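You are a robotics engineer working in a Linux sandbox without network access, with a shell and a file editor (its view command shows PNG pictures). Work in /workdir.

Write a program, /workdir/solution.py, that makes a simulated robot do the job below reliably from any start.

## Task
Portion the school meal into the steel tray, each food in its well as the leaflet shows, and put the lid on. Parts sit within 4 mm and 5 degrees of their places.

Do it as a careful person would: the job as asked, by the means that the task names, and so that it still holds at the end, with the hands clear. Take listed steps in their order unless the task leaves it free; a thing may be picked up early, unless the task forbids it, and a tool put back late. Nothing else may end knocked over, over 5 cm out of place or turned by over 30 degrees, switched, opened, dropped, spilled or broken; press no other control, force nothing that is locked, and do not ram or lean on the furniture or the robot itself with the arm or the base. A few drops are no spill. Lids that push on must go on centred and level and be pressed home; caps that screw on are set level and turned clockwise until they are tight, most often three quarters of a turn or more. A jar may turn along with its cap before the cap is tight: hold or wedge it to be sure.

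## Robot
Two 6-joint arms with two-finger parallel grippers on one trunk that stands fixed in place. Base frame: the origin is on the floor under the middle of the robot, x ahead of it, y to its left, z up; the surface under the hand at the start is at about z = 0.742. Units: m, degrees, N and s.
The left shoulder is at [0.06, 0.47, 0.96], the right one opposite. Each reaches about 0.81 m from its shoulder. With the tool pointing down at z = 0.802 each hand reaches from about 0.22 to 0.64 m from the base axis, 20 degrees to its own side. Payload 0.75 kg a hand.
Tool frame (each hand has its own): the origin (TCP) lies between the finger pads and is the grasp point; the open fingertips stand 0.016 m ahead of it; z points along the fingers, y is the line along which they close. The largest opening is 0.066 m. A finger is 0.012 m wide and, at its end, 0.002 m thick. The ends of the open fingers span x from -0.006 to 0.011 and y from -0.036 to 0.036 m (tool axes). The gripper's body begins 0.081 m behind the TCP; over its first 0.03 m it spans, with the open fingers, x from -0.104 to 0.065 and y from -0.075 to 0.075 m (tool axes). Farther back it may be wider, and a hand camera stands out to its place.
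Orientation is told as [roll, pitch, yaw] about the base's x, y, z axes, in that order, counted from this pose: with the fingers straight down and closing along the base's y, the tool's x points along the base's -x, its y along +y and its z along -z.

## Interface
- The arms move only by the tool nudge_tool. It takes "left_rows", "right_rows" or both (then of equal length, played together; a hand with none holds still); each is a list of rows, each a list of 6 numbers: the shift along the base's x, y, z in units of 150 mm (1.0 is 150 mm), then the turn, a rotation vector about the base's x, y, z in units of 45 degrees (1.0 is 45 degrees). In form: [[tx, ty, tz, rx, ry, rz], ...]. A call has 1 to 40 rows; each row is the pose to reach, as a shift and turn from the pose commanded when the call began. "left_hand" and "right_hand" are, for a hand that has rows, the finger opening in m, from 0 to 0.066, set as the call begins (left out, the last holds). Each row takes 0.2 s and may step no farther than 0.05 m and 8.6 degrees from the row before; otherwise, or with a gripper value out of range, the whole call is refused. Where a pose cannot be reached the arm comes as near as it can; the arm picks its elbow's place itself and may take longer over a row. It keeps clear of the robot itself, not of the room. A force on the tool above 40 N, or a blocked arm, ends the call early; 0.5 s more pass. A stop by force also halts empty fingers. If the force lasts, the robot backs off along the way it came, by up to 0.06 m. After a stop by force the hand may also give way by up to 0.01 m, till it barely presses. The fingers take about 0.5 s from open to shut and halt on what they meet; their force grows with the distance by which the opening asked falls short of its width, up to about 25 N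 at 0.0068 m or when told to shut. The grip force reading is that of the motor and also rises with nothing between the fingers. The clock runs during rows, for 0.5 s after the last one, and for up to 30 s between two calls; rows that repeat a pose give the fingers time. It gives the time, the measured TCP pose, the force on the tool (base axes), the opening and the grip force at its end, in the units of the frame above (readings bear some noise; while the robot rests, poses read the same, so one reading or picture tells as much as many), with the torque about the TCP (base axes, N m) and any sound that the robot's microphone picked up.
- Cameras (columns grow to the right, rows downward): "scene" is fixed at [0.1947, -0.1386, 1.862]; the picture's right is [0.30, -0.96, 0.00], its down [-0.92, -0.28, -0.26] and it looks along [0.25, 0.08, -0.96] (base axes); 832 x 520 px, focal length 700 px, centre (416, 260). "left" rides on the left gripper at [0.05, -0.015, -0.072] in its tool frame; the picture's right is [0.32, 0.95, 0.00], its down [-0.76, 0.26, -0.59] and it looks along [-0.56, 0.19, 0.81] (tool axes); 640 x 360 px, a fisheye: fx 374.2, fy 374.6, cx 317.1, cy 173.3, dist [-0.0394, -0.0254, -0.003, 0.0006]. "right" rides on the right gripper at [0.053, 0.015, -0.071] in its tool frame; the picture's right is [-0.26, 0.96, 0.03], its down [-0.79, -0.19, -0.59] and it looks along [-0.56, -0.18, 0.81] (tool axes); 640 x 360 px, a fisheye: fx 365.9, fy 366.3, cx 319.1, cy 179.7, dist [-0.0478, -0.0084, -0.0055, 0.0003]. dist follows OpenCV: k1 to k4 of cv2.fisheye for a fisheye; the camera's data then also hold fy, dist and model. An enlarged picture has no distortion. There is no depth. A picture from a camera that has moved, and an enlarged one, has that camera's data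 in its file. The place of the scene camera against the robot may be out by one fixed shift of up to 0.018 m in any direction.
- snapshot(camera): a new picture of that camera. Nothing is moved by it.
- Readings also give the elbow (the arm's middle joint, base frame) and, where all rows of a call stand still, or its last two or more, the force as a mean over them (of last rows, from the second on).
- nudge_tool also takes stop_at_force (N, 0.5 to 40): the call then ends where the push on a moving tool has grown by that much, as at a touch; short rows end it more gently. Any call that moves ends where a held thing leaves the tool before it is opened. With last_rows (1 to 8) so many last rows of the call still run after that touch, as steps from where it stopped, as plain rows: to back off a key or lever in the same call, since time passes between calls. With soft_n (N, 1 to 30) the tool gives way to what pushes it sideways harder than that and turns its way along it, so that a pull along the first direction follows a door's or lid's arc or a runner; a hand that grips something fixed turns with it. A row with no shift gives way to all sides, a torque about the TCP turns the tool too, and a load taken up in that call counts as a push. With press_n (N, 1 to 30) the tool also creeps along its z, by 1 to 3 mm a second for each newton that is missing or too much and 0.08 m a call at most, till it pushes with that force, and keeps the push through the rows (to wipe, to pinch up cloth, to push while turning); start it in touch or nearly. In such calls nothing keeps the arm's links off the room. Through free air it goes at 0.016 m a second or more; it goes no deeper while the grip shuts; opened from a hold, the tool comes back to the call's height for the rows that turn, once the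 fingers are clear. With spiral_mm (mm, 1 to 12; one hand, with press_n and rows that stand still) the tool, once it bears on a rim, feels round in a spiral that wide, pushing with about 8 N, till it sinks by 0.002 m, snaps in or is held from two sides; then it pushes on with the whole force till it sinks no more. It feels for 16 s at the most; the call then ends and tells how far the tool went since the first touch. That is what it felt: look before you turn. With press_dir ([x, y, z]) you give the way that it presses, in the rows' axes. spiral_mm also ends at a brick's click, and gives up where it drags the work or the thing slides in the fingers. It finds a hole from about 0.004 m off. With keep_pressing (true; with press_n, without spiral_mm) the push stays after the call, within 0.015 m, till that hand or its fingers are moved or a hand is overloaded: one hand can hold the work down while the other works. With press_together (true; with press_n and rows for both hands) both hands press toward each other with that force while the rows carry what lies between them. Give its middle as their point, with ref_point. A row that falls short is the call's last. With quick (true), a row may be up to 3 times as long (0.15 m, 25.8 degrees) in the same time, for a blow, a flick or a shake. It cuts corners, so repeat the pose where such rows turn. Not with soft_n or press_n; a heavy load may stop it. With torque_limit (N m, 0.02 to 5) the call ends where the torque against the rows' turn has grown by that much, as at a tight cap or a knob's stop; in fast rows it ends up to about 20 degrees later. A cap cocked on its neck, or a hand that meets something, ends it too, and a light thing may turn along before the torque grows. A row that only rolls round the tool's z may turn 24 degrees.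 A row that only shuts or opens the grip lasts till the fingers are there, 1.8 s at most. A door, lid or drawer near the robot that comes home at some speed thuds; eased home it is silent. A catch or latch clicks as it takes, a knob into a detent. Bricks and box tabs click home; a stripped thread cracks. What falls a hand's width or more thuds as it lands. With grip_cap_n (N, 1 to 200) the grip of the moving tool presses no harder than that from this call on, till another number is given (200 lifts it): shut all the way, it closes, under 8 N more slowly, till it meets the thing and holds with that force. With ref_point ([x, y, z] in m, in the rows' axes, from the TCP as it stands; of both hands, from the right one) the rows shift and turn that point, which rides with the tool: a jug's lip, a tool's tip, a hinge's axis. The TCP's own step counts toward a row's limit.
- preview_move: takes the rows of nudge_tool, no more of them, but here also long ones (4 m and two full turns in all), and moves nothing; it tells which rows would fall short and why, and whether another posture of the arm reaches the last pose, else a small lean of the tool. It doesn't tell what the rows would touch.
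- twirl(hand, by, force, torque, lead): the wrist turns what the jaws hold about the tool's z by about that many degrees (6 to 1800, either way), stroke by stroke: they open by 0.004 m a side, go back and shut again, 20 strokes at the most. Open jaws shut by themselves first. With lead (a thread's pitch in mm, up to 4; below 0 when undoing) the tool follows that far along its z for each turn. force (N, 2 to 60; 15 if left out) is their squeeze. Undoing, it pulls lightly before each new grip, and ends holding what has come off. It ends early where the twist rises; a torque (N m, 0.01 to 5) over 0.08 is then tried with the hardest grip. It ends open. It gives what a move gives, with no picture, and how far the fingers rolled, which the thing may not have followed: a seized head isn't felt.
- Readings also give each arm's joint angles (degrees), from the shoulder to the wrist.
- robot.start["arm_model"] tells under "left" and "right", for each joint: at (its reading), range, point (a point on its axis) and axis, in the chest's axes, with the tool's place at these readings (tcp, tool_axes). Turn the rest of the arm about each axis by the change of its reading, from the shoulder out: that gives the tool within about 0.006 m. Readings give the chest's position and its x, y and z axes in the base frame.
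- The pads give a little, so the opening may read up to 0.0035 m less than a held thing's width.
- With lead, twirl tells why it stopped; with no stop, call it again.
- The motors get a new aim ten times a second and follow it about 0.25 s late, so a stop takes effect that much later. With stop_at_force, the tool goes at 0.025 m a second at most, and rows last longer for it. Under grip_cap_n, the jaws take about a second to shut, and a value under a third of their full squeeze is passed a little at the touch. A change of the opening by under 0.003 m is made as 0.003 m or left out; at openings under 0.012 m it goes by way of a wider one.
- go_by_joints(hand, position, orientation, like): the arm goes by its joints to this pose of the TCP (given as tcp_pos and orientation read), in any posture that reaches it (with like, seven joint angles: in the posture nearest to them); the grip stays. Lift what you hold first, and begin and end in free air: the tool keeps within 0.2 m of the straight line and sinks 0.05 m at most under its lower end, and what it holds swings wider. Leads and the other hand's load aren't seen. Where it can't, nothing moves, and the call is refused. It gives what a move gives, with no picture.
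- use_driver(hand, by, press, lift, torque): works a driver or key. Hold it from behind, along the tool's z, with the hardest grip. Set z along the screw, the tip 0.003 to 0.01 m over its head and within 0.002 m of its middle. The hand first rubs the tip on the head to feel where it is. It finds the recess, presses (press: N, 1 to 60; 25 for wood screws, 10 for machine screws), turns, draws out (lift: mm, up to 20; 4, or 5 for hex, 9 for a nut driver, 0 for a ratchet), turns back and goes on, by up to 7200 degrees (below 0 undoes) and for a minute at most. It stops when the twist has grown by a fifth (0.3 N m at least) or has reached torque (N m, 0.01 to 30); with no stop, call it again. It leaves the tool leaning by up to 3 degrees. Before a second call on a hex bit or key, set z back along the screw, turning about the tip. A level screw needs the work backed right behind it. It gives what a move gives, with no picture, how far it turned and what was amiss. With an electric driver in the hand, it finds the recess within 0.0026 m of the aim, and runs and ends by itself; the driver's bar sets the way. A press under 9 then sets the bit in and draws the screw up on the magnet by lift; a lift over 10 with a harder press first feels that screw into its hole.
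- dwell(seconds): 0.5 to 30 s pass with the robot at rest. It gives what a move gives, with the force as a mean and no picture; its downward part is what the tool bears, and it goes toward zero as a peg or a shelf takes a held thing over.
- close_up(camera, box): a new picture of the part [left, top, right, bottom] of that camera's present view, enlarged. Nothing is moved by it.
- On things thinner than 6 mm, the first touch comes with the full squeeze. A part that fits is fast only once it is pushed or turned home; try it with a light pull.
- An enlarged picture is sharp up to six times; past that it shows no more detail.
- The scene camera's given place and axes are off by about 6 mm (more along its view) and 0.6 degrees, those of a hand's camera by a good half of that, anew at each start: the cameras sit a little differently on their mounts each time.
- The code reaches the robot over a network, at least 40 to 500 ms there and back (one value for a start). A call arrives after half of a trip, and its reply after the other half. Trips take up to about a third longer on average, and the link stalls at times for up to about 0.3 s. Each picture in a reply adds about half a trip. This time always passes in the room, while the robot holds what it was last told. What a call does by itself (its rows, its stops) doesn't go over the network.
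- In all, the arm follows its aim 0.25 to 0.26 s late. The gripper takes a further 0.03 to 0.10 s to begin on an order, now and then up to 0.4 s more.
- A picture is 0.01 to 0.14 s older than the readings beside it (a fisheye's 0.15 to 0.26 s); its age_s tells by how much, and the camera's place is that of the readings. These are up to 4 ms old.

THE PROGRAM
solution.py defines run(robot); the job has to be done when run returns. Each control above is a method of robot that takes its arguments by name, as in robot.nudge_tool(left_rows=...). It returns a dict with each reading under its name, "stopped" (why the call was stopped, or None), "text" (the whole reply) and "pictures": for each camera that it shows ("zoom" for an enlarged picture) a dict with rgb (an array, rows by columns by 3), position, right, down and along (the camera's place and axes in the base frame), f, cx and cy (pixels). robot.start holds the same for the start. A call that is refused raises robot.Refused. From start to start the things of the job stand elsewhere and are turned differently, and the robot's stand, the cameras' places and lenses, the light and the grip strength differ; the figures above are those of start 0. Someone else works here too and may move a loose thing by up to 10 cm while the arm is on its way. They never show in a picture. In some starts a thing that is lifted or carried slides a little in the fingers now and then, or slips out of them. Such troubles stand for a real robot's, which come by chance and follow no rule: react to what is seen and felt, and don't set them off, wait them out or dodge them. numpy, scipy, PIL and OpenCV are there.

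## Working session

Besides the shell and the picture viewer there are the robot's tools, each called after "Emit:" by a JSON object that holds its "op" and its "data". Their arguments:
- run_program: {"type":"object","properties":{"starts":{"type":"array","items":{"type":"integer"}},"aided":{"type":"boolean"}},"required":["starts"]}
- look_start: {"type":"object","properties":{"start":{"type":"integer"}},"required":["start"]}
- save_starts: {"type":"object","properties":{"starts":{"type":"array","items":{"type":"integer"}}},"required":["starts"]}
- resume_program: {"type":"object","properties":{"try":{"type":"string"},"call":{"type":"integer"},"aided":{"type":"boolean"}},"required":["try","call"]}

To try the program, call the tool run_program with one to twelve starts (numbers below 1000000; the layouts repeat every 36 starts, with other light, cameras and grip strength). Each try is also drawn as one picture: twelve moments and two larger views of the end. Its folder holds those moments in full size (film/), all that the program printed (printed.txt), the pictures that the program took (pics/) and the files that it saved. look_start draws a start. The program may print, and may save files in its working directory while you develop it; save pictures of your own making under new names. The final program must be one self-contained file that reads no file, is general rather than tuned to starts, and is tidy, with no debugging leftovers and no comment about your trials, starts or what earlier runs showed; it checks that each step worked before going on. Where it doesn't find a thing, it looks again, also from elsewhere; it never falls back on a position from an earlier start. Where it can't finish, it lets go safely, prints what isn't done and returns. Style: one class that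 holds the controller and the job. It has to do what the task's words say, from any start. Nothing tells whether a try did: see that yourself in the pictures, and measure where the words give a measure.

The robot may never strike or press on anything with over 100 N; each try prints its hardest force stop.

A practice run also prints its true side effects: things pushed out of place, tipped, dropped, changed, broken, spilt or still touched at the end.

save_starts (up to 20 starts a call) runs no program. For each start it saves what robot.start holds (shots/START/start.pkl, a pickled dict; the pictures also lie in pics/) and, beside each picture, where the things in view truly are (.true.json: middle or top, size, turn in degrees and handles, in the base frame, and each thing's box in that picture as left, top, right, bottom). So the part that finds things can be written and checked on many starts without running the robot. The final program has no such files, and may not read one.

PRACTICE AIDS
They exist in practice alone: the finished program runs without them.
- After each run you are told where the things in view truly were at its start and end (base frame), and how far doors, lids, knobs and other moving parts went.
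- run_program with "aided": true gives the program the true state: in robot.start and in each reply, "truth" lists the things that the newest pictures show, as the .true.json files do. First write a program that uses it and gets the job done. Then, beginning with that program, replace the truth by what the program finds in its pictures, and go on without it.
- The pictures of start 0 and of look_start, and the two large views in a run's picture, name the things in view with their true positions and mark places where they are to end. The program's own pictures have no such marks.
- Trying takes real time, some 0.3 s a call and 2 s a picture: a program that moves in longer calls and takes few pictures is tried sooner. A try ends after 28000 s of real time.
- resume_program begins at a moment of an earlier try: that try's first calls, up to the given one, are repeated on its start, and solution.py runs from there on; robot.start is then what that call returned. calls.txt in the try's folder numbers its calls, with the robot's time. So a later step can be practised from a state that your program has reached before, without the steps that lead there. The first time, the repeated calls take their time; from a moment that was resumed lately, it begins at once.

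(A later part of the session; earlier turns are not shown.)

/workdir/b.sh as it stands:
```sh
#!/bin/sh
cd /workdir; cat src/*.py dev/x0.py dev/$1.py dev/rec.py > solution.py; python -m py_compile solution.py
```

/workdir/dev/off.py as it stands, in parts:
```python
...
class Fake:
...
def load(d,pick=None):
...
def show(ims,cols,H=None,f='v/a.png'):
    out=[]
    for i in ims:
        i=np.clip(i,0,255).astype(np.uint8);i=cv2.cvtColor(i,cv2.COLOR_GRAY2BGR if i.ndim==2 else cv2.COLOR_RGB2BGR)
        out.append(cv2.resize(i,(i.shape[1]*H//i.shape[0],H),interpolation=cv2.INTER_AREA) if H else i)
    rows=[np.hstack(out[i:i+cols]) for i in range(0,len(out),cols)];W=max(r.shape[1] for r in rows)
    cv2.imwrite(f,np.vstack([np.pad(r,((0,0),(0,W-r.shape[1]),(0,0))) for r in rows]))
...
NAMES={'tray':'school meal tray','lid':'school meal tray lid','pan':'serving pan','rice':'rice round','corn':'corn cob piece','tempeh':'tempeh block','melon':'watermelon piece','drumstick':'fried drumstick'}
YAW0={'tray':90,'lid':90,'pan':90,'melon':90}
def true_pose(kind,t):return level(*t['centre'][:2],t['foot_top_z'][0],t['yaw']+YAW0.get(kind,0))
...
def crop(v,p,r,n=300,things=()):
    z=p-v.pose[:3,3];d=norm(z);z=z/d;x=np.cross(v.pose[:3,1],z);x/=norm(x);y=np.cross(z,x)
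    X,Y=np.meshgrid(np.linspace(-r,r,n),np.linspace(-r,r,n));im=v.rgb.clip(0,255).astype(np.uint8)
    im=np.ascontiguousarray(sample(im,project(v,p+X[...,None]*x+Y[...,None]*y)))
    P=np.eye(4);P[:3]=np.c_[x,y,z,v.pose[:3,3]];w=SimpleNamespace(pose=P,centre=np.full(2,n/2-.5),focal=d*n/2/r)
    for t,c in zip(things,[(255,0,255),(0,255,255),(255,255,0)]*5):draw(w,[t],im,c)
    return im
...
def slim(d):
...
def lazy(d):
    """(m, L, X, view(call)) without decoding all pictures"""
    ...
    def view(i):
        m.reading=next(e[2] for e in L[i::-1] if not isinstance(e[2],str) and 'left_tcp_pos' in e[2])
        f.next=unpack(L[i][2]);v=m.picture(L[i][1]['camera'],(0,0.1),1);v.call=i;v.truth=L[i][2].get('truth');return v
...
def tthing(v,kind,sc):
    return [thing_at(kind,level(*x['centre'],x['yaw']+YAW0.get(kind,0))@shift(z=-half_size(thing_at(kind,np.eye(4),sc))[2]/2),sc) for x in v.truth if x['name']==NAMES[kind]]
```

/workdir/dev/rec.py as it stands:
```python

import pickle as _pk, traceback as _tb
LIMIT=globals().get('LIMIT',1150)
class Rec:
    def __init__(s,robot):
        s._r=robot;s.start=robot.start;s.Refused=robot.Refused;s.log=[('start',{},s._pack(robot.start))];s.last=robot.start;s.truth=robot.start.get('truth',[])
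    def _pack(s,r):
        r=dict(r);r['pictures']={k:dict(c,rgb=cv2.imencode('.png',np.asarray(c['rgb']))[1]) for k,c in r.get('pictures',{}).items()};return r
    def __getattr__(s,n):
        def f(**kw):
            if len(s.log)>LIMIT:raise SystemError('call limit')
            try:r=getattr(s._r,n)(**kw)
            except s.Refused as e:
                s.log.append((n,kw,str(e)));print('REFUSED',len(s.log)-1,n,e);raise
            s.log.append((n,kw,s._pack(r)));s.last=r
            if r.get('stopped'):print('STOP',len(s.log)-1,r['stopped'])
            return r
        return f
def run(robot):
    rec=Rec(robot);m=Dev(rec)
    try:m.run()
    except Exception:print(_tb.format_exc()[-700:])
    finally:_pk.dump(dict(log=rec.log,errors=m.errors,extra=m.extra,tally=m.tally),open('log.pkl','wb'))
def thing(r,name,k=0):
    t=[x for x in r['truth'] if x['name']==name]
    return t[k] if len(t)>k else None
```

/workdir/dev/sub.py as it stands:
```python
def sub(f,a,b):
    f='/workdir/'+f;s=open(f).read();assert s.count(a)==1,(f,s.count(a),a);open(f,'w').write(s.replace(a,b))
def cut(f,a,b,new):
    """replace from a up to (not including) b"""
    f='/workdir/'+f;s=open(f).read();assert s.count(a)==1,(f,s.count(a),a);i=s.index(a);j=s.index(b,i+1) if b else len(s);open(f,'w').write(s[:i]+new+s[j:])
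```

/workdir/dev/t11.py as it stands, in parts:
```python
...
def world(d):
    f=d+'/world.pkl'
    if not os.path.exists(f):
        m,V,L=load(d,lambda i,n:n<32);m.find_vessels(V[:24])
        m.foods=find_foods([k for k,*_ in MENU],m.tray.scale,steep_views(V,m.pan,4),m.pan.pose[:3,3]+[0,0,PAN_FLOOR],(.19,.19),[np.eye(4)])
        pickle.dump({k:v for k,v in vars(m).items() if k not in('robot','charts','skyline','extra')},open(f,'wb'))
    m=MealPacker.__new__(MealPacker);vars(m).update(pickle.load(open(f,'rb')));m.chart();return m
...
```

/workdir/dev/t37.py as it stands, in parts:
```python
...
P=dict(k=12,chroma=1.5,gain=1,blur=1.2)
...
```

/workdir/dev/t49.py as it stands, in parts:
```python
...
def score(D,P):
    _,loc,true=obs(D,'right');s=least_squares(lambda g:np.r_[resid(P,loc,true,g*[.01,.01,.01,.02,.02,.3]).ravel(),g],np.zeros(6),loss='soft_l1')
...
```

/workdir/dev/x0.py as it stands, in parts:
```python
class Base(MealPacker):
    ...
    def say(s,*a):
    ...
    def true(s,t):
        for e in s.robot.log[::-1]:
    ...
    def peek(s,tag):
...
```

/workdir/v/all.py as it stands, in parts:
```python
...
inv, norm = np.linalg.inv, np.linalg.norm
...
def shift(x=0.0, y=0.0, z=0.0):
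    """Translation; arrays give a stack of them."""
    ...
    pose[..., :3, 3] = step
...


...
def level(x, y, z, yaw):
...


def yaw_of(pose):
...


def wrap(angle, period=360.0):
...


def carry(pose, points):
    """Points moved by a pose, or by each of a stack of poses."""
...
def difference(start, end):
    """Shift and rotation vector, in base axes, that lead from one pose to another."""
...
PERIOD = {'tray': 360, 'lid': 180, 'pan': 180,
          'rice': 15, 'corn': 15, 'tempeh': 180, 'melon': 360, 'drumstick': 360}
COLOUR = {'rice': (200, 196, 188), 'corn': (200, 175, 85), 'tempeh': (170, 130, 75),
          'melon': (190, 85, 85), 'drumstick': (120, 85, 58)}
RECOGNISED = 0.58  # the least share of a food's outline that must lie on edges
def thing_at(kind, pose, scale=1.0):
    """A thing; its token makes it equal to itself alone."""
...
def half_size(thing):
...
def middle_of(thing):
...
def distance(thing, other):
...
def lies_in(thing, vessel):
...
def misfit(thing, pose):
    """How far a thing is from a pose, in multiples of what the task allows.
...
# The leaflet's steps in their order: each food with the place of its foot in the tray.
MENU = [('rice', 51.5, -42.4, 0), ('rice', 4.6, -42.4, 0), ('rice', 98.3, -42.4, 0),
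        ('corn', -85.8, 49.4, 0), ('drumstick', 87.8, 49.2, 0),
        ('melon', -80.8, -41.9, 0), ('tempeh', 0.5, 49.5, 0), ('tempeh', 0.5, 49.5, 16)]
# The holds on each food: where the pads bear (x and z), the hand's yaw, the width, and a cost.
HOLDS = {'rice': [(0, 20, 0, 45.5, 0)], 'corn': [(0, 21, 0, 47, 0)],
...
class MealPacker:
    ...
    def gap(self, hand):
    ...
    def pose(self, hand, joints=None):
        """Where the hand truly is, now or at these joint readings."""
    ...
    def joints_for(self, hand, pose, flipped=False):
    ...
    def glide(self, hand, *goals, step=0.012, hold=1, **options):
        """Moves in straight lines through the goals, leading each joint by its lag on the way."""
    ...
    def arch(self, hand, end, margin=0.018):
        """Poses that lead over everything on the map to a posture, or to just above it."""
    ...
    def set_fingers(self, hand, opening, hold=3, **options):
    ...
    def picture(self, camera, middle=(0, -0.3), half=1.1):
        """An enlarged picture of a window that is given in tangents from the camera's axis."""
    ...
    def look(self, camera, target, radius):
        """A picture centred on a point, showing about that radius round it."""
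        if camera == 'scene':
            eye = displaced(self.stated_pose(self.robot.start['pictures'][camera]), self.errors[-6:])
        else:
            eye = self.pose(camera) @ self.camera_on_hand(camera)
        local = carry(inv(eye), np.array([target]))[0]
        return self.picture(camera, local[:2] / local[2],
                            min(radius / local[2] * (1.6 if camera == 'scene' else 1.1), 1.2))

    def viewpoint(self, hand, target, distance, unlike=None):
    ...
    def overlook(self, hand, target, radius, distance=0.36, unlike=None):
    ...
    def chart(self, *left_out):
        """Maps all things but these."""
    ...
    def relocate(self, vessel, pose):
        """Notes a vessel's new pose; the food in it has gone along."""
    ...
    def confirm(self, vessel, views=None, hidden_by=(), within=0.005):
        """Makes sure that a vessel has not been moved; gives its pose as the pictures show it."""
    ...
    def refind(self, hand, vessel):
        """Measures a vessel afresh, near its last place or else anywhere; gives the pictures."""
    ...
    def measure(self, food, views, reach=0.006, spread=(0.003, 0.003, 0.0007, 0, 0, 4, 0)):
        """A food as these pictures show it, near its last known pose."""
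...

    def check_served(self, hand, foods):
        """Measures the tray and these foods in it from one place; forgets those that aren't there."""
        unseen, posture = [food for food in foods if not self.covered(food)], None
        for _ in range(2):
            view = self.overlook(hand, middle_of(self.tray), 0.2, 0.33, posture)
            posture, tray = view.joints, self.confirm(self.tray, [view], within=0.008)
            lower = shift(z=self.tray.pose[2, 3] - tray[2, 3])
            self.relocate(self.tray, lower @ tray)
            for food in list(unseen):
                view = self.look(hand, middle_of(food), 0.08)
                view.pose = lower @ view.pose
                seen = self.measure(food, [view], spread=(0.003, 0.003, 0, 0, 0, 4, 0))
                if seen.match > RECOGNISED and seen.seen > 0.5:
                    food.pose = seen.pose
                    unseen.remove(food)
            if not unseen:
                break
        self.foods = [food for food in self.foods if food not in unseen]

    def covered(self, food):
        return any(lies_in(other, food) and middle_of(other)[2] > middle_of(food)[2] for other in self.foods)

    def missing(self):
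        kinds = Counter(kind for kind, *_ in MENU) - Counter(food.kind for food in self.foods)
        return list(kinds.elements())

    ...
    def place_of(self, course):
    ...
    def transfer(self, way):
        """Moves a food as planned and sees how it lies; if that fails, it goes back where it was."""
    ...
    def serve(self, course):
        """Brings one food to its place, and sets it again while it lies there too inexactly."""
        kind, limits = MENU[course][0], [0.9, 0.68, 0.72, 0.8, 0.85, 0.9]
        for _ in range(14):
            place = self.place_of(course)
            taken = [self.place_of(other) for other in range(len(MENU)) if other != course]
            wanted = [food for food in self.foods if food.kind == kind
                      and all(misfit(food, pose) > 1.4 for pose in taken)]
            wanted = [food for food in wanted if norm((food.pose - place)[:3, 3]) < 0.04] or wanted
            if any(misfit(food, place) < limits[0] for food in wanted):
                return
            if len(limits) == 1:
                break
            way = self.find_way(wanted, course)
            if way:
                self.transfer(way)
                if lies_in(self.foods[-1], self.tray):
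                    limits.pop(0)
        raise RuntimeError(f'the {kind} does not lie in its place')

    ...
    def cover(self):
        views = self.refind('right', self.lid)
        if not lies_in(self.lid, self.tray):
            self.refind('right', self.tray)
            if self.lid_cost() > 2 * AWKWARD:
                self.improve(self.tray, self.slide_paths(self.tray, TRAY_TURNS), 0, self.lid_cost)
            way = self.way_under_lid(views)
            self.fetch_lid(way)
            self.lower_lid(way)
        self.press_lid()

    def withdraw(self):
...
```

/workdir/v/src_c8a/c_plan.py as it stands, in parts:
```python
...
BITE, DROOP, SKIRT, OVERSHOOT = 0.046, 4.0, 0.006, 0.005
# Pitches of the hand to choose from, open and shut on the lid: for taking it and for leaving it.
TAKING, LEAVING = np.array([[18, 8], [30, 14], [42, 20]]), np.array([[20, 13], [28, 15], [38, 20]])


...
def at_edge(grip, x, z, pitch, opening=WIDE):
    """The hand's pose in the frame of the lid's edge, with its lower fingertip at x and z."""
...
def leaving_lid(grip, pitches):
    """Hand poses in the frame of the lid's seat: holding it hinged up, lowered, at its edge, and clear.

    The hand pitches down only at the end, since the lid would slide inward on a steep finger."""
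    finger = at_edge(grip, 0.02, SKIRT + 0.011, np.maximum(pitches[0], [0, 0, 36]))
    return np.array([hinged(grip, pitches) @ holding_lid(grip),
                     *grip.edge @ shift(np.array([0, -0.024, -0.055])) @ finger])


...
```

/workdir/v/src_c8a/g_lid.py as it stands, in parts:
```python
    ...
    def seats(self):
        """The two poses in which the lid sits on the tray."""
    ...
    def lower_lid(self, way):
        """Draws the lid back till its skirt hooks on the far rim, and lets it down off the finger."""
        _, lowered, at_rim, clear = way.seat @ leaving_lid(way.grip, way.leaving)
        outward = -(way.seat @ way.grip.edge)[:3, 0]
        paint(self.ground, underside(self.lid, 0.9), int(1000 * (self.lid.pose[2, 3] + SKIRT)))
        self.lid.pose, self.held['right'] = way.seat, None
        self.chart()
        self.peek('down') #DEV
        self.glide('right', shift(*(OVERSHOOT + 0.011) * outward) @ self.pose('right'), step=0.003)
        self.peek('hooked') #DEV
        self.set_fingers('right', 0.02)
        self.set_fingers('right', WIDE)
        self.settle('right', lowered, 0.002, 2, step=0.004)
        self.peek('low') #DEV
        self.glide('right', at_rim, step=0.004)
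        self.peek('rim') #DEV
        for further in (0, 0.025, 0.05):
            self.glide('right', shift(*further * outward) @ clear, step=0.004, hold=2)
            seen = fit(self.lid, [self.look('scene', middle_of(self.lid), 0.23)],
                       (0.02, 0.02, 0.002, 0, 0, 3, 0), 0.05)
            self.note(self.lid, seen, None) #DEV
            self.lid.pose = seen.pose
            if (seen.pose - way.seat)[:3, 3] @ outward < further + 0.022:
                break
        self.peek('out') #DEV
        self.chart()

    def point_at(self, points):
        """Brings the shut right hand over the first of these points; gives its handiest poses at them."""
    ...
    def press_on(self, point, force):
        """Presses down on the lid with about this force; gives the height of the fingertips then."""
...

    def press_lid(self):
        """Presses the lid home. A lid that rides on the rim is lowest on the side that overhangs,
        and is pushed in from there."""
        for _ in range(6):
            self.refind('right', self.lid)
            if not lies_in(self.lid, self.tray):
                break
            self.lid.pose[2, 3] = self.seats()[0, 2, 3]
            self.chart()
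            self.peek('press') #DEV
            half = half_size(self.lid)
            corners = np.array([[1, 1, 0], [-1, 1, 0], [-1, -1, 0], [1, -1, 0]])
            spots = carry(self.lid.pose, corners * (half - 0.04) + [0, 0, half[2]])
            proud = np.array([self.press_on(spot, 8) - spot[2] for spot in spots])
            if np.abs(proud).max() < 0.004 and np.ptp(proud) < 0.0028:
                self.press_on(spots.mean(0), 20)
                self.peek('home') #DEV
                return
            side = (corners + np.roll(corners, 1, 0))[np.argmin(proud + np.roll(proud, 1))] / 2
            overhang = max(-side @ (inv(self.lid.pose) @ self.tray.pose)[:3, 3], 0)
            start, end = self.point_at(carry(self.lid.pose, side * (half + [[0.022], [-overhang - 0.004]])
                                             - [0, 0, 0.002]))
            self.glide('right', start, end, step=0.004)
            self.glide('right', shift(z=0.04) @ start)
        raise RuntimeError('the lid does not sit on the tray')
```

View /workdir/v/a.png

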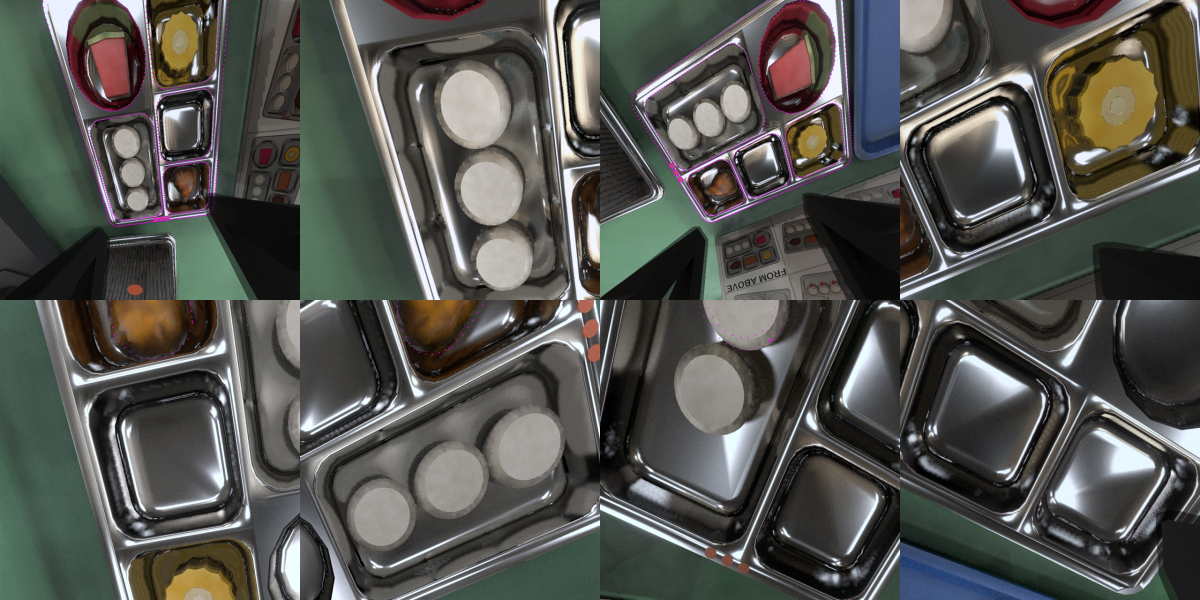

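```bash
cd /workdir/dev && cat sub.py && cat > e_.py <<'E'
from sub import *
sub('d_class',"""        local = carry(inv(eye), np.array([target]))[0]
        return self.picture(camera, local[:2] / local[2],
                            min(radius / local[2] * (1.6 if camera == 'scene' else 1.1), 1.2))
""","""        x, y, z = carry(inv(eye), np.array([target]))[0]
        if camera == 'scene':
            return self.picture(camera, (x / z, y / z), 1.6 * radius / z)
        above = max(-y / z - 0.47, 0)  # a window's middle can't lie above the fisheye's picture
        return self.picture(camera, (x / z, y / z + above), min(1.1 * (radius / z + above), 1.2))
""")
sub('c_plan',"""# Pitches of the hand to choose from, open and shut on the lid: for taking it and for leaving it.
TAKING, LEAVING = np.array([[18, 8], [30, 14], [42, 20]]), np.array([[20, 13], [28, 15], [38, 20]])
""","""# Styles of taking and leaving the lid: the hand's pitch when open and when shut, and for leaving
# also the fingertip's height over the rim in millimetres.
TAKING = np.array([[18, 8], [30, 14], [42, 20]])
LEAVING = np.array([[20, 13, 11], [28, 15, 12], [30, 19, 21]])
""")
sub('c_plan',"at_edge(grip, 0.02, SKIRT + 0.011, np.maximum(pitches[0], [0, 0, 36]))","at_edge(grip, 0.02, SKIRT + pitches[2] / 1000, np.maximum(pitches[0], [0, 0, 36]))")
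f='/workdir/src/c_plan.py';s=open(f).read();open(f,'w').write(s.replace('pitches','style'))
sub('g_lid',"(OVERSHOOT + 0.011) * outward","(OVERSHOOT + 0.008) * outward")
f='/workdir/src/g_lid.py';s=open(f).read();s=s[:s.index('    def press_lid(self):')]+'''    def push_lid(self, side, way):
        """Pushes the lid in from one side, given in its own axes, by a little more than this way."""
        edge = side * (half_size(self.lid) + [[0.024], [-way]]) - [0, 0, 0.002]
        start, end = self.point_at(carry(self.lid.pose, edge))
        self.glide('right', start, end, step=0.004)
        self.glide('right', shift(z=0.04) @ start)
        self.lid.pose = self.lid.pose @ shift(*-way * side)
        self.peek('pushed') #DEV

    def see_lid_on_tray(self):
        self.refind('right', self.lid)
        if not lies_in(self.lid, self.tray):
            raise RuntimeError('the lid is not on the tray')
        self.lid.pose[2, 3] = self.seats()[0, 2, 3]
        self.chart()

    def centre_lid(self):
        """Pushes the lid in where it is seen to overhang."""
        self.see_lid_on_tray()
        offset = (inv(self.lid.pose) @ self.tray.pose)[:2, 3]
        for axis in np.argsort(-np.abs(offset)):
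            if abs(offset[axis]) > 0.0055:
                self.push_lid(-np.sign(offset[axis]) * np.eye(3)[axis], abs(offset[axis]))

    def press_lid(self):
        """Presses the lid home. A lid that rides on the rim is lowest on the side that overhangs,
        and is pushed in from there."""
        corners = np.array([[1, 1, 0], [-1, 1, 0], [-1, -1, 0], [1, -1, 0]])
        half = half_size(self.lid)
        for _ in range(4):
            self.see_lid_on_tray()
            self.peek('press') #DEV
            self.relocate(self.tray, shift(*(self.lid.pose - self.tray.pose)[:2, 3]) @ self.tray.pose)
            spots = carry(self.lid.pose, corners * (half - 0.04) + [0, 0, half[2]])
            proud = np.array([self.press_on(spot, 8) - spot[2] for spot in spots])
            if np.abs(proud).max() < 0.004 and np.ptp(proud) < 0.0028:
                self.press_on(spots.mean(0), 20)
                self.peek('home') #DEV
                return
            lowest = np.argmin(proud + np.roll(proud, 1))
            self.push_lid((corners[lowest] + corners[lowest - 1]) / 2, 0.004)
        raise RuntimeError('the lid does not sit on the tray')
''';open(f,'w').write(s)
sub('h_run',"        self.press_lid()\n","        self.centre_lid()\n        self.press_lid()\n")
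E
python e_.py; cd ..; for r in 169 179 165 173 149; do echo $r $(grep -E 'proud| press ' runs/032_start$r/say.txt | awk '$2=="proud"{printf "%.1f ",$3*1000} $2=="press"{printf "| %s%s%s ",$3,$4,$5}'); done;  for r in 104 105 106; do echo $r $(grep -E 'proud| press ' runs/027_start$r/say.txt | awk '$2=="proud"{printf "%.1f ",$3*1000} $2=="press"{printf "| %s%s%s ",$3,$4,$5}'); done; for r in 028_start25 029_start104 030_start105; do echo $r $(grep -E 'proud| press ' runs/$r/say.txt | awk '$2=="proud"{printf "%.1f ",$3*1000} $2=="press"{printf "| %s%s%s ",$3,$4,$5}'); done
```

```text
def sub(f,a,b):
    f='/workdir/'+f;s=open(f).read();assert s.count(a)==1,(f,s.count(a),a);open(f,'w').write(s.replace(a,b))
def cut(f,a,b,new):
    """replace from a up to (not including) b"""
    f='/workdir/'+f;s=open(f).read();assert s.count(a)==1,(f,s.count(a),a);i=s.index(a);j=s.index(b,i+1) if b else len(s);open(f,'w').write(s[:i]+new+s[j:])
169 | [1.3,-7.9,42.2, 1.8 1.4 4.7 4.7 | [-1.5,2.8,39.2, 0.9 0.8 0.6 0.6 0.2
179 | [-3.2,-17.4,42.3, 6.0 4.5 1.1 2.0 | [1.7,3.2,39.3, 0.9 0.8 0.8 1.1 0.8
165 | [8.0,-1.3,42.2, 2.6 7.0 7.6 3.3 | [-2.0,-0.9,39.2, 1.8 1.9 2.8 2.6 2.2
173 | [0.0,-1.0,39.3, 2.2 2.5 2.2 2.0 2.0
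149 | [0.9,0.4,40.9, 0.9 1.5 1.5 1.1 1.2
104 | [-1.6,-21.3,42.6, 5.5 5.4 2.0 5.4 | [-3.3,3.0,42.6, 4.9 1.6 1.9 4.7 | [2.7,2.4,40.6, 1.0 1.1 1.3 1.0 1.1
105 | [2.6,-19.5,42.3, 1.5 1.4 4.6 5.2 | [-1.6,3.2,39.3, 0.5 1.2 0.8 0.3 0.7
106 | [1.4,2.7,37.8, 0.4 0.5 0.3 0.5 0.0
028_start25 | [-0.6,-1.3,39.2, 1.9 2.1 0.9 0.8 1.2
029_start104 | [1.5,-13.9,42.6, 5.9 6.3 2.1 1.8 | [-1.4,2.4,40.6, 1.4 1.4 1.2 0.9 1.1
030_start105 | [1.0,-0.1,39.3, 0.4 0.8 0.8 0.3 0.6Traceback (most recent call last):
  File "/workdir/dev/e_.py", line 2, in <module>
    sub('d_class',"""        local = carry(inv(eye), np.array([target]))[0]
    ~~~^^^^^^^^^^^^^^^^^^^^^^^^^^^^^^^^^^^^^^^^^^^^^^^^^^^^^^^^^^^^^^^^^^^^
            return self.picture(camera, local[:2] / local[2],
            ^^^^^^^^^^^^^^^^^^^^^^^^^^^^^^^^^^^^^^^^^^^^^^^^^
    ...<5 lines>...
            return self.picture(camera, (x / z, y / z + above), min(1.1 * (radius / z + above), 1.2))
            ^^^^^^^^^^^^^^^^^^^^^^^^^^^^^^^^^^^^^^^^^^^^^^^^^^^^^^^^^^^^^^^^^^^^^^^^^^^^^^^^^^^^^^^^^
    """)
    ^^^^
  File "/workdir/dev/sub.py", line 2, in sub
    f='/workdir/'+f;s=open(f).read();assert s.count(a)==1,(f,s.count(a),a);open(f,'w').write(s.replace(a,b))
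                      ~~~~^^^
FileNotFoundError: [Errno 2] No such file or directory: '/workdir/d_class'
```

```bash
cd /workdir/dev && sed -i "s#f='/workdir/'+f;#f='/workdir/'+(f if '.' in f else 'src/'+f+'.py');#" sub.py && sed -i 's/np.ptp(proud) < 0.0028/np.ptp(proud) < 0.0023/' e_.py && python e_.py && (python t16.py $(seq 0 2 35) > ../v/p0.txt & python t16.py $(seq 1 2 35) > ../v/p1.txt; wait) ; sort -n ../v/p0.txt ../v/p1.txt
```

```text
Still running in the background as job /tmp/bash_jobs.1000/efa269e8d4a8 (pid 10041).
```

```bash
cd /workdir/dev && cat > score.py <<'E'
"""score.py runs...: last true food errors (aided logs);  score.py - : lines 'name tx ty tyaw; r x y; ...; l x y dz yaw' (mm) on stdin"""
from off import *
def err(T,sc,k,x,y,yaw):
    r=inv(T)@level(x,y,0,yaw+YAW0.get(k,0))
    e=min((1e3*r[:2,3]-sc*np.array([a,b]) for kk,a,b,z in MENU if kk==k),key=norm) if k!='lid' else 1e3*r[:2,3]
    return e,wrap(yaw_of(r),PERIOD[k])*(PERIOD[k]>15)
def line(E):return ' '.join('%s%.1f%s'%(k[0],norm(e),'/%.0f'%abs(a) if PERIOD[k]>15 else '') for k,e,a in E)
ALL=[]
if sys.argv[1]=='-':
    K={k[0]:k for k in list(COLOUR)+['lid']}
    for l in sys.stdin:
        p=[x.split() for x in l.split(';')];t=list(map(float,p[0][1:]));T=level(t[0]/1e3,t[1]/1e3,0,t[2]+90)
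        d=sorted(glob.glob('runs/*_start'+p[0][0]))[-1]
        sc=pickle.load(open(d+'/world.pkl','rb'))['tray'].scale if os.path.exists(d+'/world.pkl') else [x for g in glob.glob('shots/%s/pics/*.true.json'%p[0][0]) for x in __import__('json').load(open(g))['things'] if x['name']==NAMES['tray']][0]['size'][1]/.285
        print(p[0][0],'sc%.3f'%sc,line([(K[q[0]],*err(T,sc,K[q[0]],float(q[1])/1e3,float(q[2])/1e3,float((q+[0])[3]))) for q in p[1:]]))
else:
  for d in sys.argv[1:]:
    R={}
    for n,kw,r in slim(d)['log']:
        if isinstance(r,str):continue
        t=[x for x in r['truth'] if x['name']==NAMES['tray']]
        if not t:continue
        T=true_pose('tray',t[0]);sc=t[0]['size'][1]/.285
        for k in list(COLOUR)+['lid']:
            c=[x for x in r['truth'] if x['name']==NAMES[k]]
            if len(c)==max(1,sum(kk==k for kk,*_ in MENU)):R[k]=[(k,*err(T,sc,k,*x['centre'][:2],x['yaw'])) for x in c]
    E=sum(R.values(),[]);ALL+=E;print(d[5:],line(E))
  for k in COLOUR:
    A=np.array([[*e,a] for kk,e,a in ALL if kk==k and norm(e)<10]);print(k,len(A),A.mean(0).round(1),A.std(0).round(1))
E
python score.py runs/032_* 2>/dev/null || (cd .. && cd dev && python score.py $(cd ..; ls -d runs/032_* runs/027_start{104,105,106,107,25}))
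```

```text
027_start104 r1.0 r0.5 r1.7 c1.2 t1.3/0 t0.4/1 m0.7/0 d2.8/1 l2.2/0
027_start105 r0.8 r2.7 r1.7 c0.7 t1.6/1 t0.7/0 m0.9/1 d1.3/0 l3.2/0
027_start106 r0.9 r2.2 r1.6 c3.5 t1.8/1 t1.4/2 m1.4/2 d4.0/1 l3.0/0
027_start107 r2.0 r1.0 r1.2 c1.0 t1.7/0 t0.8/1 m0.5/0 d2.8/1 l382.1/39
027_start25 r0.9 r0.9 r1.4 c0.9 t2.4/2 t1.4/1 m1.1/0 d2.1/0 l25.7/1
032_start144 r2.9 r1.5 r3.9 c1.2 t0.6/1 t2.4/0 m0.9/1 d3.7/1 l19.2/0
032_start149 r1.2 r0.7 r1.8 c1.8 t2.1/2 t1.4/4 m1.2/0 d1.9/1 l3.0/0
032_start165 r0.9 r2.1 r0.2 c0.8 t2.9/1 t1.2/1 m1.2/1 d0.5/0 l2.0/0
032_start169 r1.3 r1.2 r1.0 c0.4 t3.2/1 t2.3/2 m1.9/1 d3.3/0 l3.2/0
032_start173 r1.4 r0.5 r1.6 c1.2 t2.2/0 t1.3/0 m3.1/3 d3.1/1 l2.8/0
032_start179 r2.1 r1.1 r1.9 c2.0 t0.8/2 t1.6/2 m1.6/0 d2.8/0 l2.0/0
rice 33 [-0.3  0.5  0. ] [1.  1.1 0. ]
corn 11 [-0.4  0.   0. ] [1.2 0.9 0. ]
tempeh 22 [-0.2  0.5 -1. ] [0.9 1.4 1.1]
melon 11 [-0.7 -0.   0.6] [0.5 1.2 1.1]
drumstick 11 [-1.4  1.7 -0.2] [1.3 0.9 0.7]
```

```bash
cd /workdir && cat /tmp/bash_jobs.1000/efa269e8d4a8/stdout; ls shots/3/pics; python -c "
import json;d=json.load(open('shots/3/pics/'+[f for f in __import__('os').listdir('shots/3/pics') if 'scene' in f and 'true' in f][0]));print(d.keys());print([t for t in d['things'] if 'drum' in t['name'] or t['name']=='school meal tray'])"
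```

```text
0 TRAY(-58,27,-16 r3) >r21 r9 >r22 r10 >r22 r10 cL2 PAN(-58,-27,0 l38) >d54 d42 >m24 m12 tL9 tL1 PAN(58,27,0 l16) 41s lid 22 62 73
1 r1 >r12 r0 >r12 r0 c2 >d28 d15 >m16 m3 >t20 t8 >t13 t0 14s lid 64 33 36
2 TRAY(-71,-71,87 r10) r2 r10 >r14 r2 >c17 c5 >d41 d27 >m17 m5 >t27 t15 >t14 t2 22s lid 106 5 12
3 TRAY(-47,-37,0 r2) r1 r3 >r14 r2 c3 >d28 d15 >m25 m3 >t21 t8 t11 37s lid 121 14 21
4 r0 r7 >r13 r1 >c14 c2 >d28 d16 >m13 m1 >t21 t9 >t13 t1 13s lid 39 28 37
5 TRAY(47,37,43 r2) r0 r0 r4 c1 PAN(-27,-0,-8 l19) >d37 d15 m1 t8 >t13 t0 PAN(27,0,8 l31) 34s lid 18 13 40
6 TRAY(-27,-37,43 r4) r2 >r13 r1 >r15 r2 >c17 c5 >d40 d27 >m24 m5 >t29 t17 >t14 t2 24s lid 113 2 5
7 TRAY(-71,58,-52 r4) rL7 >r17 r5 rL7 >c21 c9 PAN(-37,-37,-0 l10) >d29 d17 >m17 m4 >t21 t9 >t13 t1 PAN(37,37,-0 l5) 47s lid 74 15 19
8 r4 r13 >r15 r3 >c17 c5 >d42 d29 >m21 m8 >t31 t18 >t16 t4 15s lid 58 20 30
9 TRAY(-84,-58,35 r19) r12 >r19 r7 >r19 r7 >c27 c15 PAN(-37,-58,-0 r5) >d31 d19 >m23 m4 >t21 t9 >t14 t1 PAN(37,58,-0 l4) 56s lid 111 6 8
10 r0 r0 r8 c4 >d29 d16 >m24 m10 >t20 t8 >t12 t0 16s lid 89 11 14
11 rL8 r17 rL2 >c28 c16 dL17 PAN(-27,-58,-0 l24) >m13 m1 >t21 t9 >t21 t1 PAN(27,58,-0 l4) 19s lid 55 9 20
12 r0 r4 >r13 r0 c12 >d30 d15 >m28 m4 >t21 t9 >t13 t0 14s lid 117 18 27
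13 TRAY(-18,-0,52 r4) r7 >r17 r5 >r17 r4 >c26 c14 PAN(-27,-47,0 l1) >d29 d17 >m18 m5 >t21 t8 >t14 t1 PAN(27,47,0 l1) 53s lid 91 6 18
14 TRAY(-132,-47,87 r68) r2 r4 r12 >c14 c2 >d29 d16 >m13 m0 >t20 t8 >t13 t0 23s lid 62 3 6
15 TRAY(-98,-0,43 r6) PAN(-58,-58,-8 l10) r7 >r20 r8 >r20 r8 c7 >d42 d30 mL18 >t31 t19 >t19 t7 PAN(58,58,8 l8) 50s lid 93 28 31
16 TRAY(-84,47,5 r1) r4 >r14 r2 >r14 r2 >c18 c5 >d58 d43 >m20 m5 >t23 t11 >t14 t2 22s lid 66 9 17
17 TRAY(0,18,-73 r5) >r31 r19 >r39 r27 >r34 r22 cL2 PAN(-98,-47,16 l55) >d36 d23 >m14 m1 >t22 t9 >t14 t1 PAN(98,47,-16 l44) 68s lid 73 24 28
18 TRAY(-18,-0,-5 r1) r0 r5 >r13 r1 >c17 c2 >d39 d17 >m32 m5 >t22 t10 >t15 t2 24s lid 159 10 14
19 r2 r10 >r18 r6 >c14 c2 >d48 d36 >m15 m2 >t21 t9 >t15 t1 46s lid 162 23 27
20 r6 r10 >r16 r4 c1 >d29 d17 >m31 m10 >t21 t9 >t17 t1 12s lid 144 22 27
21 r0 r1 >r12 r0 c7 >d28 d15 >m14 m1 >t21 t8 >t13 t0 13s lid 20 29 39
22 TRAY(-47,84,-28 r2) r0 r12 >r13 r1 cL6 >d31 d18 >m13 m1 >t21 t9 >t13 t1 32s lid 96 10 20
23 TRAY(0,-9,35 r2) r0 r8 >r12 r0 c5 >d28 d15 >m16 m3 >t20 t8 >t13 t0 49s lid 45 9 28
24 r1 r7 >r12 r0 >c26 c14 >d29 d17 >m27 m15 >t21 t8 >t13 t1 27s lid 149 13 27
25 TRAY(9,18,28 r3) r0 r4 >r12 r0 c3 >d51 d16 >m14 m1 >t20 t8 >t12 t0 21s lid 22 25 34
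26 TRAY(-27,-9,5 r1) r18 >r32 r20 >r24 r12 PAN(-47,-98,0 r6) >c14 c2 >d24 d9 >m13 m1 >t21 t9 >t13 t1 PAN(47,98,-0 l5) 70s lid 68 27 44
27 TRAY(-58,47,-5 r2) r2 r10 >r14 r2 >c18 c5 >d41 d23 >m21 m8 >t29 t17 >t15 t2 40s lid 67 12 16
28 TRAY(-71,-37,-0 r1) r6 >r16 r4 >r16 r4 >c24 c12 >d59 d47 >m32 m19 >t42 t29 >t22 t10 62s lid 34 30 38
29 TRAY(-132,84,43 r4) TRAY(47,-0,-10 r2) rL12 >r19 r7 >r20 r8 >c44 c32 PAN(-84,-37,-0 l14) >d32 d20 >m25 m12 >t21 t8 >t20 t0 PAN(84,37,-0 l26) 87s lid 10 30 78
30 TRAY(58,0,-43 r3) r0 r4 >r12 r0 c3 >d56 d25 >m16 m0 >t20 t8 >t13 t0 61s lid 59 19 41
31 r4 r12 >r16 r4 >c19 c7 >d46 d32 >m24 m12 >t41 t29 >t20 t8 19s lid 35 24 46
32 TRAY(9,18,-22 r3) r4 >r16 r4 >r16 r4 c18 >d56 d43 >m26 m12 >t33 t20 >t20 t7 41s lid 81 24 27
33 TRAY(-18,27,87 r6) r12 >r19 r7 >r19 r7 cL2 PAN(0,-71,0 r6) >d31 d18 >m16 m4 >t21 t9 >t13 t1 PAN(0,71,0 l3) 44s lid 89 5 7
34 TRAY(-114,-18,-0 r1) r1 >r12 r0 >r13 r1 >c16 c4 >d39 d27 >m17 m5 >t25 t13 >t14 t2 58s lid 66 15 18
35 r0 r7 >r13 r1 >c14 c2 >d56 d27 >m16 m2 >t22 t9 >t14 t2 15s lid 47 31 37
000_left.json
000_left.png
000_left.true.json
000_right.json
000_right.png
000_right.true.json
000_scene.json
000_scene.png
000_scene.true.json
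dict_keys(['time_s', 'things'])
[{'name': 'school meal tray', 'centre': [0.589, -0.205, 0.766], 'size': [0.2, 0.274, 0.043], 'yaw': 7.0, 'tilt': 0, 'foot_top_z': [0.745, 0.788], 'box': [354, 138, 547, 308]}, {'name': 'fried drumstick', 'centre': [0.55, 0.165, 0.763], 'size': [0.065, 0.044, 0.029], 'yaw': 114.0, 'tilt': 0, 'foot_top_z': [0.749, 0.778], 'box': [246, 112, 284, 138]}]
```

```bash
cd /workdir/dev && R=$(cd ..; ls -d runs/032_* runs/027_start{104,105,106,107,25}); python t46.py 0.7 $R; cat > t71.py <<'E'
"""in-tray measurement error (true - seen, tray axes) per kind, at check_served"""
from off import *
R={}
for d in sys.argv[1:]:
    D=slim(d);L=D['log'];X=[(c,SimpleNamespace(**a),SimpleNamespace(**b)) for c,a,b in D['extra']];T=None
    for c,a,b in X:
        if b.kind=='tray':T=c,b
        elif b.kind in COLOUR and T and all(L[i][0]=='close_up' for i in range(T[0],c+1)) and b.match>.58 and b.seen>.5 and abs(a.pose[2,3]-b.pose[2,3])<1e-7 and lies_in(b,T[1]):
            v=SimpleNamespace(truth=L[T[0]][2]['truth']);t=tthing(v,'tray',b.scale);f=tthing(v,b.kind,b.scale)
            if not(t and f):continue
            seen=inv(T[1].pose)@b.pose;tr=min((inv(t[0].pose)@x.pose for x in f),key=lambda p:norm((p-seen)[:3,3]))
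            R.setdefault(b.kind,[]).append([*1e3*(tr-seen)[:2,3],wrap(yaw_of(tr)-yaw_of(seen),PERIOD[b.kind])*(PERIOD[b.kind]>15),b.match])
for k,A in R.items():A=np.array(A);print(k,len(A),A.mean(0),A.std(0),np.sort(norm(A[:,:2],axis=1))[-3:],np.sort(A[:,3])[:3])
E
python t71.py $R
```

```text
rice 40 before [-0.2  0.3  0. ] [1.3 1.  0. ] after [-0.3  0.3  0. ] [1.5 0.9 0. ]
    104/258 -2 2 0>-3 2 0 | 105/212 -3 -1 0>-4 -1 0 | 107/102 -1 2 0>-2 2 0 | 107/155 2 1 0>3 1 0 | 144/120 0 3 0>-1 3 0 | 144/233 -4 0 0>-4 0 0
corn 13 before [-0.3 -0.2  0. ] [1.2 1.1 0. ] after [-0.7  0.1  0. ] [1.3 1.2 0. ]
    106/295 -3 -1 0>-4 0 0 | 173/681 2 -2 0>1 -3 0
drumstick 12 before [-1.   1.2  0.7] [1.  1.  0.5] after [-1.2  1.7 -0.2] [1.1 0.8 0.9]
    106/353 -3 0 1>-4 1 1 | 144/386 0 4 1>-1 4 1 | 173/374 -2 3 1>-2 2 -1
melon 14 before [-0.7  0.1 -0.3] [1.4 1.1 1.1] after [-1.1 -0.9  1.1] [1.3 1.4 2.3]
    105/462 -5 -2 -3>-4 -2 -3 | 144/478 -1 2 2>-3 -4 6 | 144/508 -1 2 0>-2 -3 5
tempeh 29 before [-0.2  0.  -0.9] [1.1 1.2 1.2] after [-0.2  0.4 -1. ] [1.  1.4 1.1]
    144/561 -1 3 1>-1 3 1 | 149/368 1 0 -4>1 0 -4 | 165/437 -2 -2 0>-2 -4 0
rice 95 [-0.38  0.09  0.    0.81] [0.55 0.68 0.   0.07] [1.75 1.88 2.48] [0.64 0.68 0.7 ]
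corn 22 [-0.56  0.27  0.    0.89] [0.73 0.74 0.   0.04] [1.97 1.99 2.13] [0.77 0.82 0.82]
melon 24 [-0.79  0.16  0.03  0.96] [1.5  1.02 0.49 0.06] [3.92 3.99 4.45] [0.79 0.82 0.82]
tempeh 40 [-0.71  0.03 -0.35  0.92] [1.54 1.03 0.82 0.07] [2.81 3.59 8.06] [0.74 0.75 0.76]
drumstick 18 [-0.7  -0.05  0.32  0.89] [0.76 0.77 0.29 0.04] [1.7  2.01 2.66] [0.79 0.81 0.83]
```

```bash
cd /workdir/dev; R=$(cd ..; ls -d runs/032_* runs/027_start{104,105,106,107,25}); sed -i 's/^for k,A in R.items/            if norm(R[b.kind][-1][:2])>2.5:print(d[5:],c,b.kind,np.array(R[b.kind][-1]),round(b.seen,2))\nfor k,A in R.items/' t71.py; python t71.py $R | head -12
```

```text
027_start105 469 melon [-4.45  0.04 -0.26  0.79] 1.0
027_start105 582 tempeh [-2.5 -0.1 -0.5  0.9] 1.0
027_start105 605 tempeh [-2.64  0.36 -0.21  0.89] 1.0
027_start105 630 tempeh [-2.6   0.43  0.32  0.89] 1.0
027_start105 649 tempeh [-2.79  0.32  0.38  0.84] 1.0
027_start25 461 melon [-2.41  1.27 -0.33  0.99] 1.0
032_start144 536 melon [-3.76  1.12 -0.32  0.82] 0.63
032_start144 654 tempeh [2.76 0.2  0.47 0.76] 1.0
032_start165 416 tempeh [-6.02  5.37  2.01  0.74] 0.67
032_start173 558 tempeh [-3.48 -0.92 -1.07  0.79] 1.0
032_start173 580 tempeh [-2.67 -0.45 -0.94  0.76] 1.0
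032_start173 627 drumstick [-2.56  0.7   0.18  0.92] 0.78
```

```bash
cd /workdir/dev && cat > t70.py <<'E'
from off import *
ims=[]
for a in sys.argv[1:]:
    d,*cs=a.split(':');m,L,X,view=lazy('runs/'+d.replace('_','_start'))
    for c in map(int,cs):
        v=view(c);b=[b for k,a,b in X if k==c][0];k,T=[(k,x) for k,a,x in X if k<=c and x.kind=='tray'][-1];w=SimpleNamespace(truth=L[k][2]['truth'])
        G=T.pose@inv(tthing(w,'tray',b.scale)[0].pose);T0=[a for kk,a,x in X if kk==k][0]
        b.pose=shift(z=T.pose[2,3]-T0.pose[2,3])@b.pose
        t=min((thing_at(f.kind,G@f.pose,f.scale) for f in tthing(w,b.kind,b.scale)),key=lambda f:distance(f,b))
        ims.append(crop(v,middle_of(b),.048,330,[b,t]));print(c,difference(b.pose,t.pose)[:3]*1e3)
show(ims,4)
E
python t70.py 027_105:469:582:649 032_144:536:654 032_165:416 032_173:558:580
```

```text
469 [4.42 0.52 0.76]
582 [2.47 0.4  1.33]
649 [2.81 0.02 1.33]
536 [-3.55  1.66 -0.09]
654 [ 2.76 -0.22  0.25]
416 [-5.15 -6.21  1.07]
558 [3.47 0.92 0.32]
580 [2.67 0.45 0.32]
```

View /workdir/v/a.png

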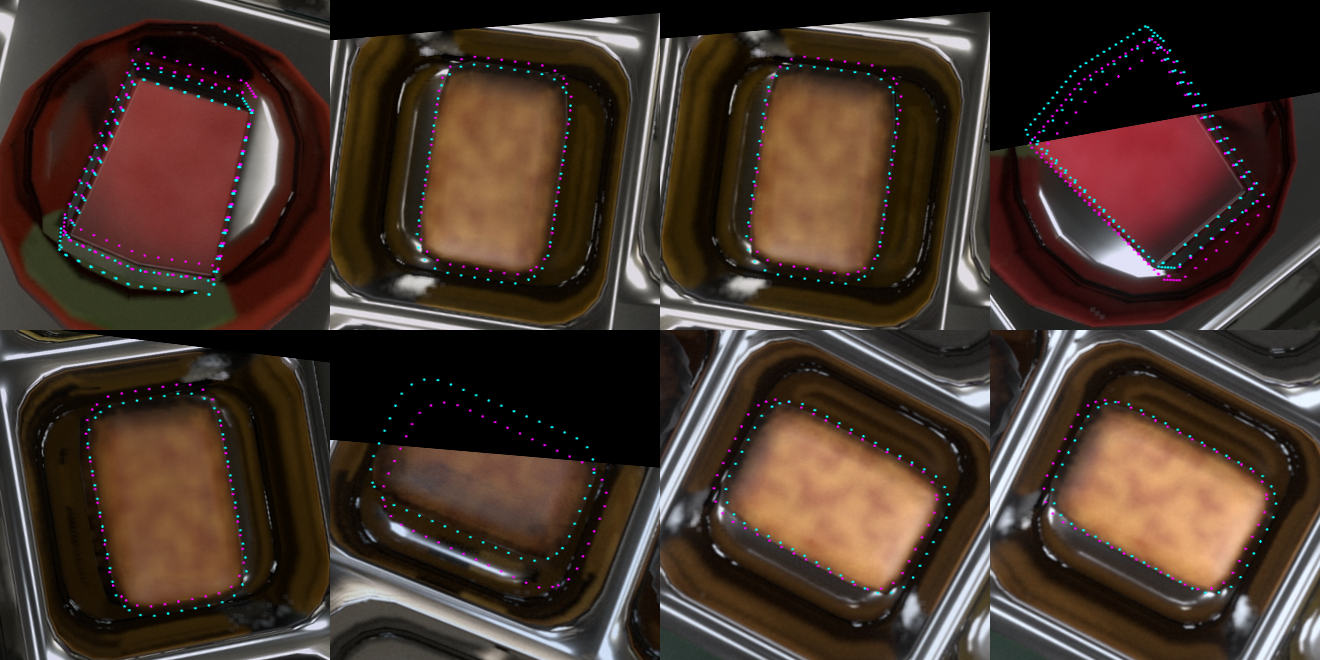

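```bash
cd /workdir && cat shots/*/pics/*scene.true.json | grep -o '"tilt": [0-9.]*' | sort | uniq -c; cd dev; cat > e_.py <<'E'
from sub import *
cut('e_job',"    def check_served(","    def covered(",'''    def check_served(self, hand, foods):
        """Measures the tray and these foods in it, and forgets those that aren't there.

        What doesn't lie as expected is looked at from a second side as well."""
        doubtful, posture = [(food, []) for food in foods if not self.covered(food)], None
        while doubtful:
            first = posture is None
            view = self.overlook(hand, middle_of(self.tray), 0.2, 0.33, posture)
            posture, tray = view.joints, self.confirm(self.tray, [view], within=0.008)
            if first:
                self.relocate(self.tray, shift(z=self.tray.pose[2, 3] - tray[2, 3]) @ tray)
            pending, doubtful = doubtful, []
            for food, views in pending:
                views.append(self.look(hand, middle_of(food), 0.08))
                views[-1].pose = self.tray.pose @ inv(tray) @ views[-1].pose
                seen = self.measure(food, views, spread=(0.003, 0.003, 0, 0, 0, 4, 0))
                there = seen.match > RECOGNISED and seen.seen > 0.5
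                if first and not (there and misfit(seen, food.pose) < 0.55):
                    doubtful.append((food, views))
                elif there:
                    food.pose = seen.pose
                else:
                    self.foods.remove(food)

''')
cut('c_plan',"MENU = [","# The holds on","""MENU = [('rice', 52, -42.6, 0), ('rice', 5.1, -42.6, 0), ('rice', 98.8, -42.6, 0),
        ('corn', -85.3, 49.4, 0), ('drumstick', 88.5, 48.4, 0),
        ('melon', -80.3, -41.8, 0), ('tempeh', 0.9, 49.4, 0), ('tempeh', 0.9, 49.4, 16)]
""")
sub('h_run','''        kind, limits = MENU[course][0], [0.9, 0.68, 0.72, 0.8, 0.85, 0.9]
''','''        kind, limits, allowance = MENU[course][0], [0.9, 0.62, 0.68, 0.75, 0.82, 0.9], np.zeros(2)
''')
sub('h_run','''                self.transfer(way)
                if lies_in(self.foods[-1], self.tray):
                    limits.pop(0)
''','''                way.goal = shift(*allowance) @ way.goal
                self.transfer(way)
                if lies_in(self.foods[-1], self.tray):
                    limits.pop(0)
                    miss = (self.place_of(course) - self.foods[-1].pose)[:2, 3]
                    allowance = np.clip(allowance + 0.4 * miss, -0.0015, 0.0015)
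''')
E
python e_.py; cat > x9.py <<'E'
class Dev(Base):
    """full job; some carries lose their food"""
    n=0
    def carry_over(s,h,goal):
        if not s.n:s.rng=np.random.default_rng(int(1e6*s.tray.pose[0,3]));s.at=s.rng.choice(np.arange(1,13),2,replace=False)
        s.n+=1
        if s.n in s.at:
            held=s.held[h];P=s.arch(h,s.joints_for(h,goal@inv(held.pose)));k=min(int(s.rng.uniform(0,1.1)*len(P)),len(P)-1)
            s.glide(h,*P[:k+1],step=.035);s.set_fingers(h,s.gap(h)+.008);s.glide(h,shift(z=.02)@P[k]);s.set_fingers(h,0,hold=5)
            s.look('scene',P[k][:3,3],.2);t=s.true(thing_at(held.kind,P[k]@held.pose,held.scale));s.say('DROPPED',held.kind,k/len(P),t and (t['centre'],t['tilt']))
        super().carry_over(h,goal)
LIMIT=1400
E
cd ..; ./b.sh x9
```

```text
    407 "tilt": 0
      2 "tilt": 90
```

Emit:
{"op": "run_program", "data": {"starts": [180,215,201,181,184,191], "aided": true}}

```text
start 180: the simulator could not run this start; take another

start 215: the simulator could not run this start; take another

start 201: the simulator could not run this start; take another

start 181: the simulator could not run this start; take another

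start 184: the simulator could not run this start; take another

start 191: the simulator could not run this start; take another
```

```bash
cd /workdir; free -m; df -h /workdir /tmp | cat; ps -eo pid,user,rss,etime,cmd --sort=-rss | head -8 | cut -c1-150; ls -d runs/03[6-9]*; ls -la runs/037_* 2>/dev/null | head -20; du -sh runs v
```

```text
               total        used        free      shared  buff/cache   available
Mem:            3984         328        2844          13        1050        3655
Swap:              0           0           0
Filesystem      Size  Used Avail Use% Mounted on
/dev/vda        252G   13G   69G  16% /
/dev/vda        252G   13G   69G  16% /
  PID USER       RSS     ELAPSED CMD
    1 root     14228    09:56:11 /process_api --firecracker-init --addr 0.0.0.0:2024 --max-ws-buffer-size 32768 --block-local-connections --log-vsock-
10271 agent     4168       00:00 ps -eo pid,user,rss,etime,cmd --sort=-rss
  451 agent     3656    09:56:07 bash /dev/fd/3
10264 agent     3396       00:00 bash /dev/fd/3
10273 agent     3336       00:00 cut -c1-150
10272 agent     3256       00:00 head -8
runs/036_start144
9.6G	runs
1.1G	v
```

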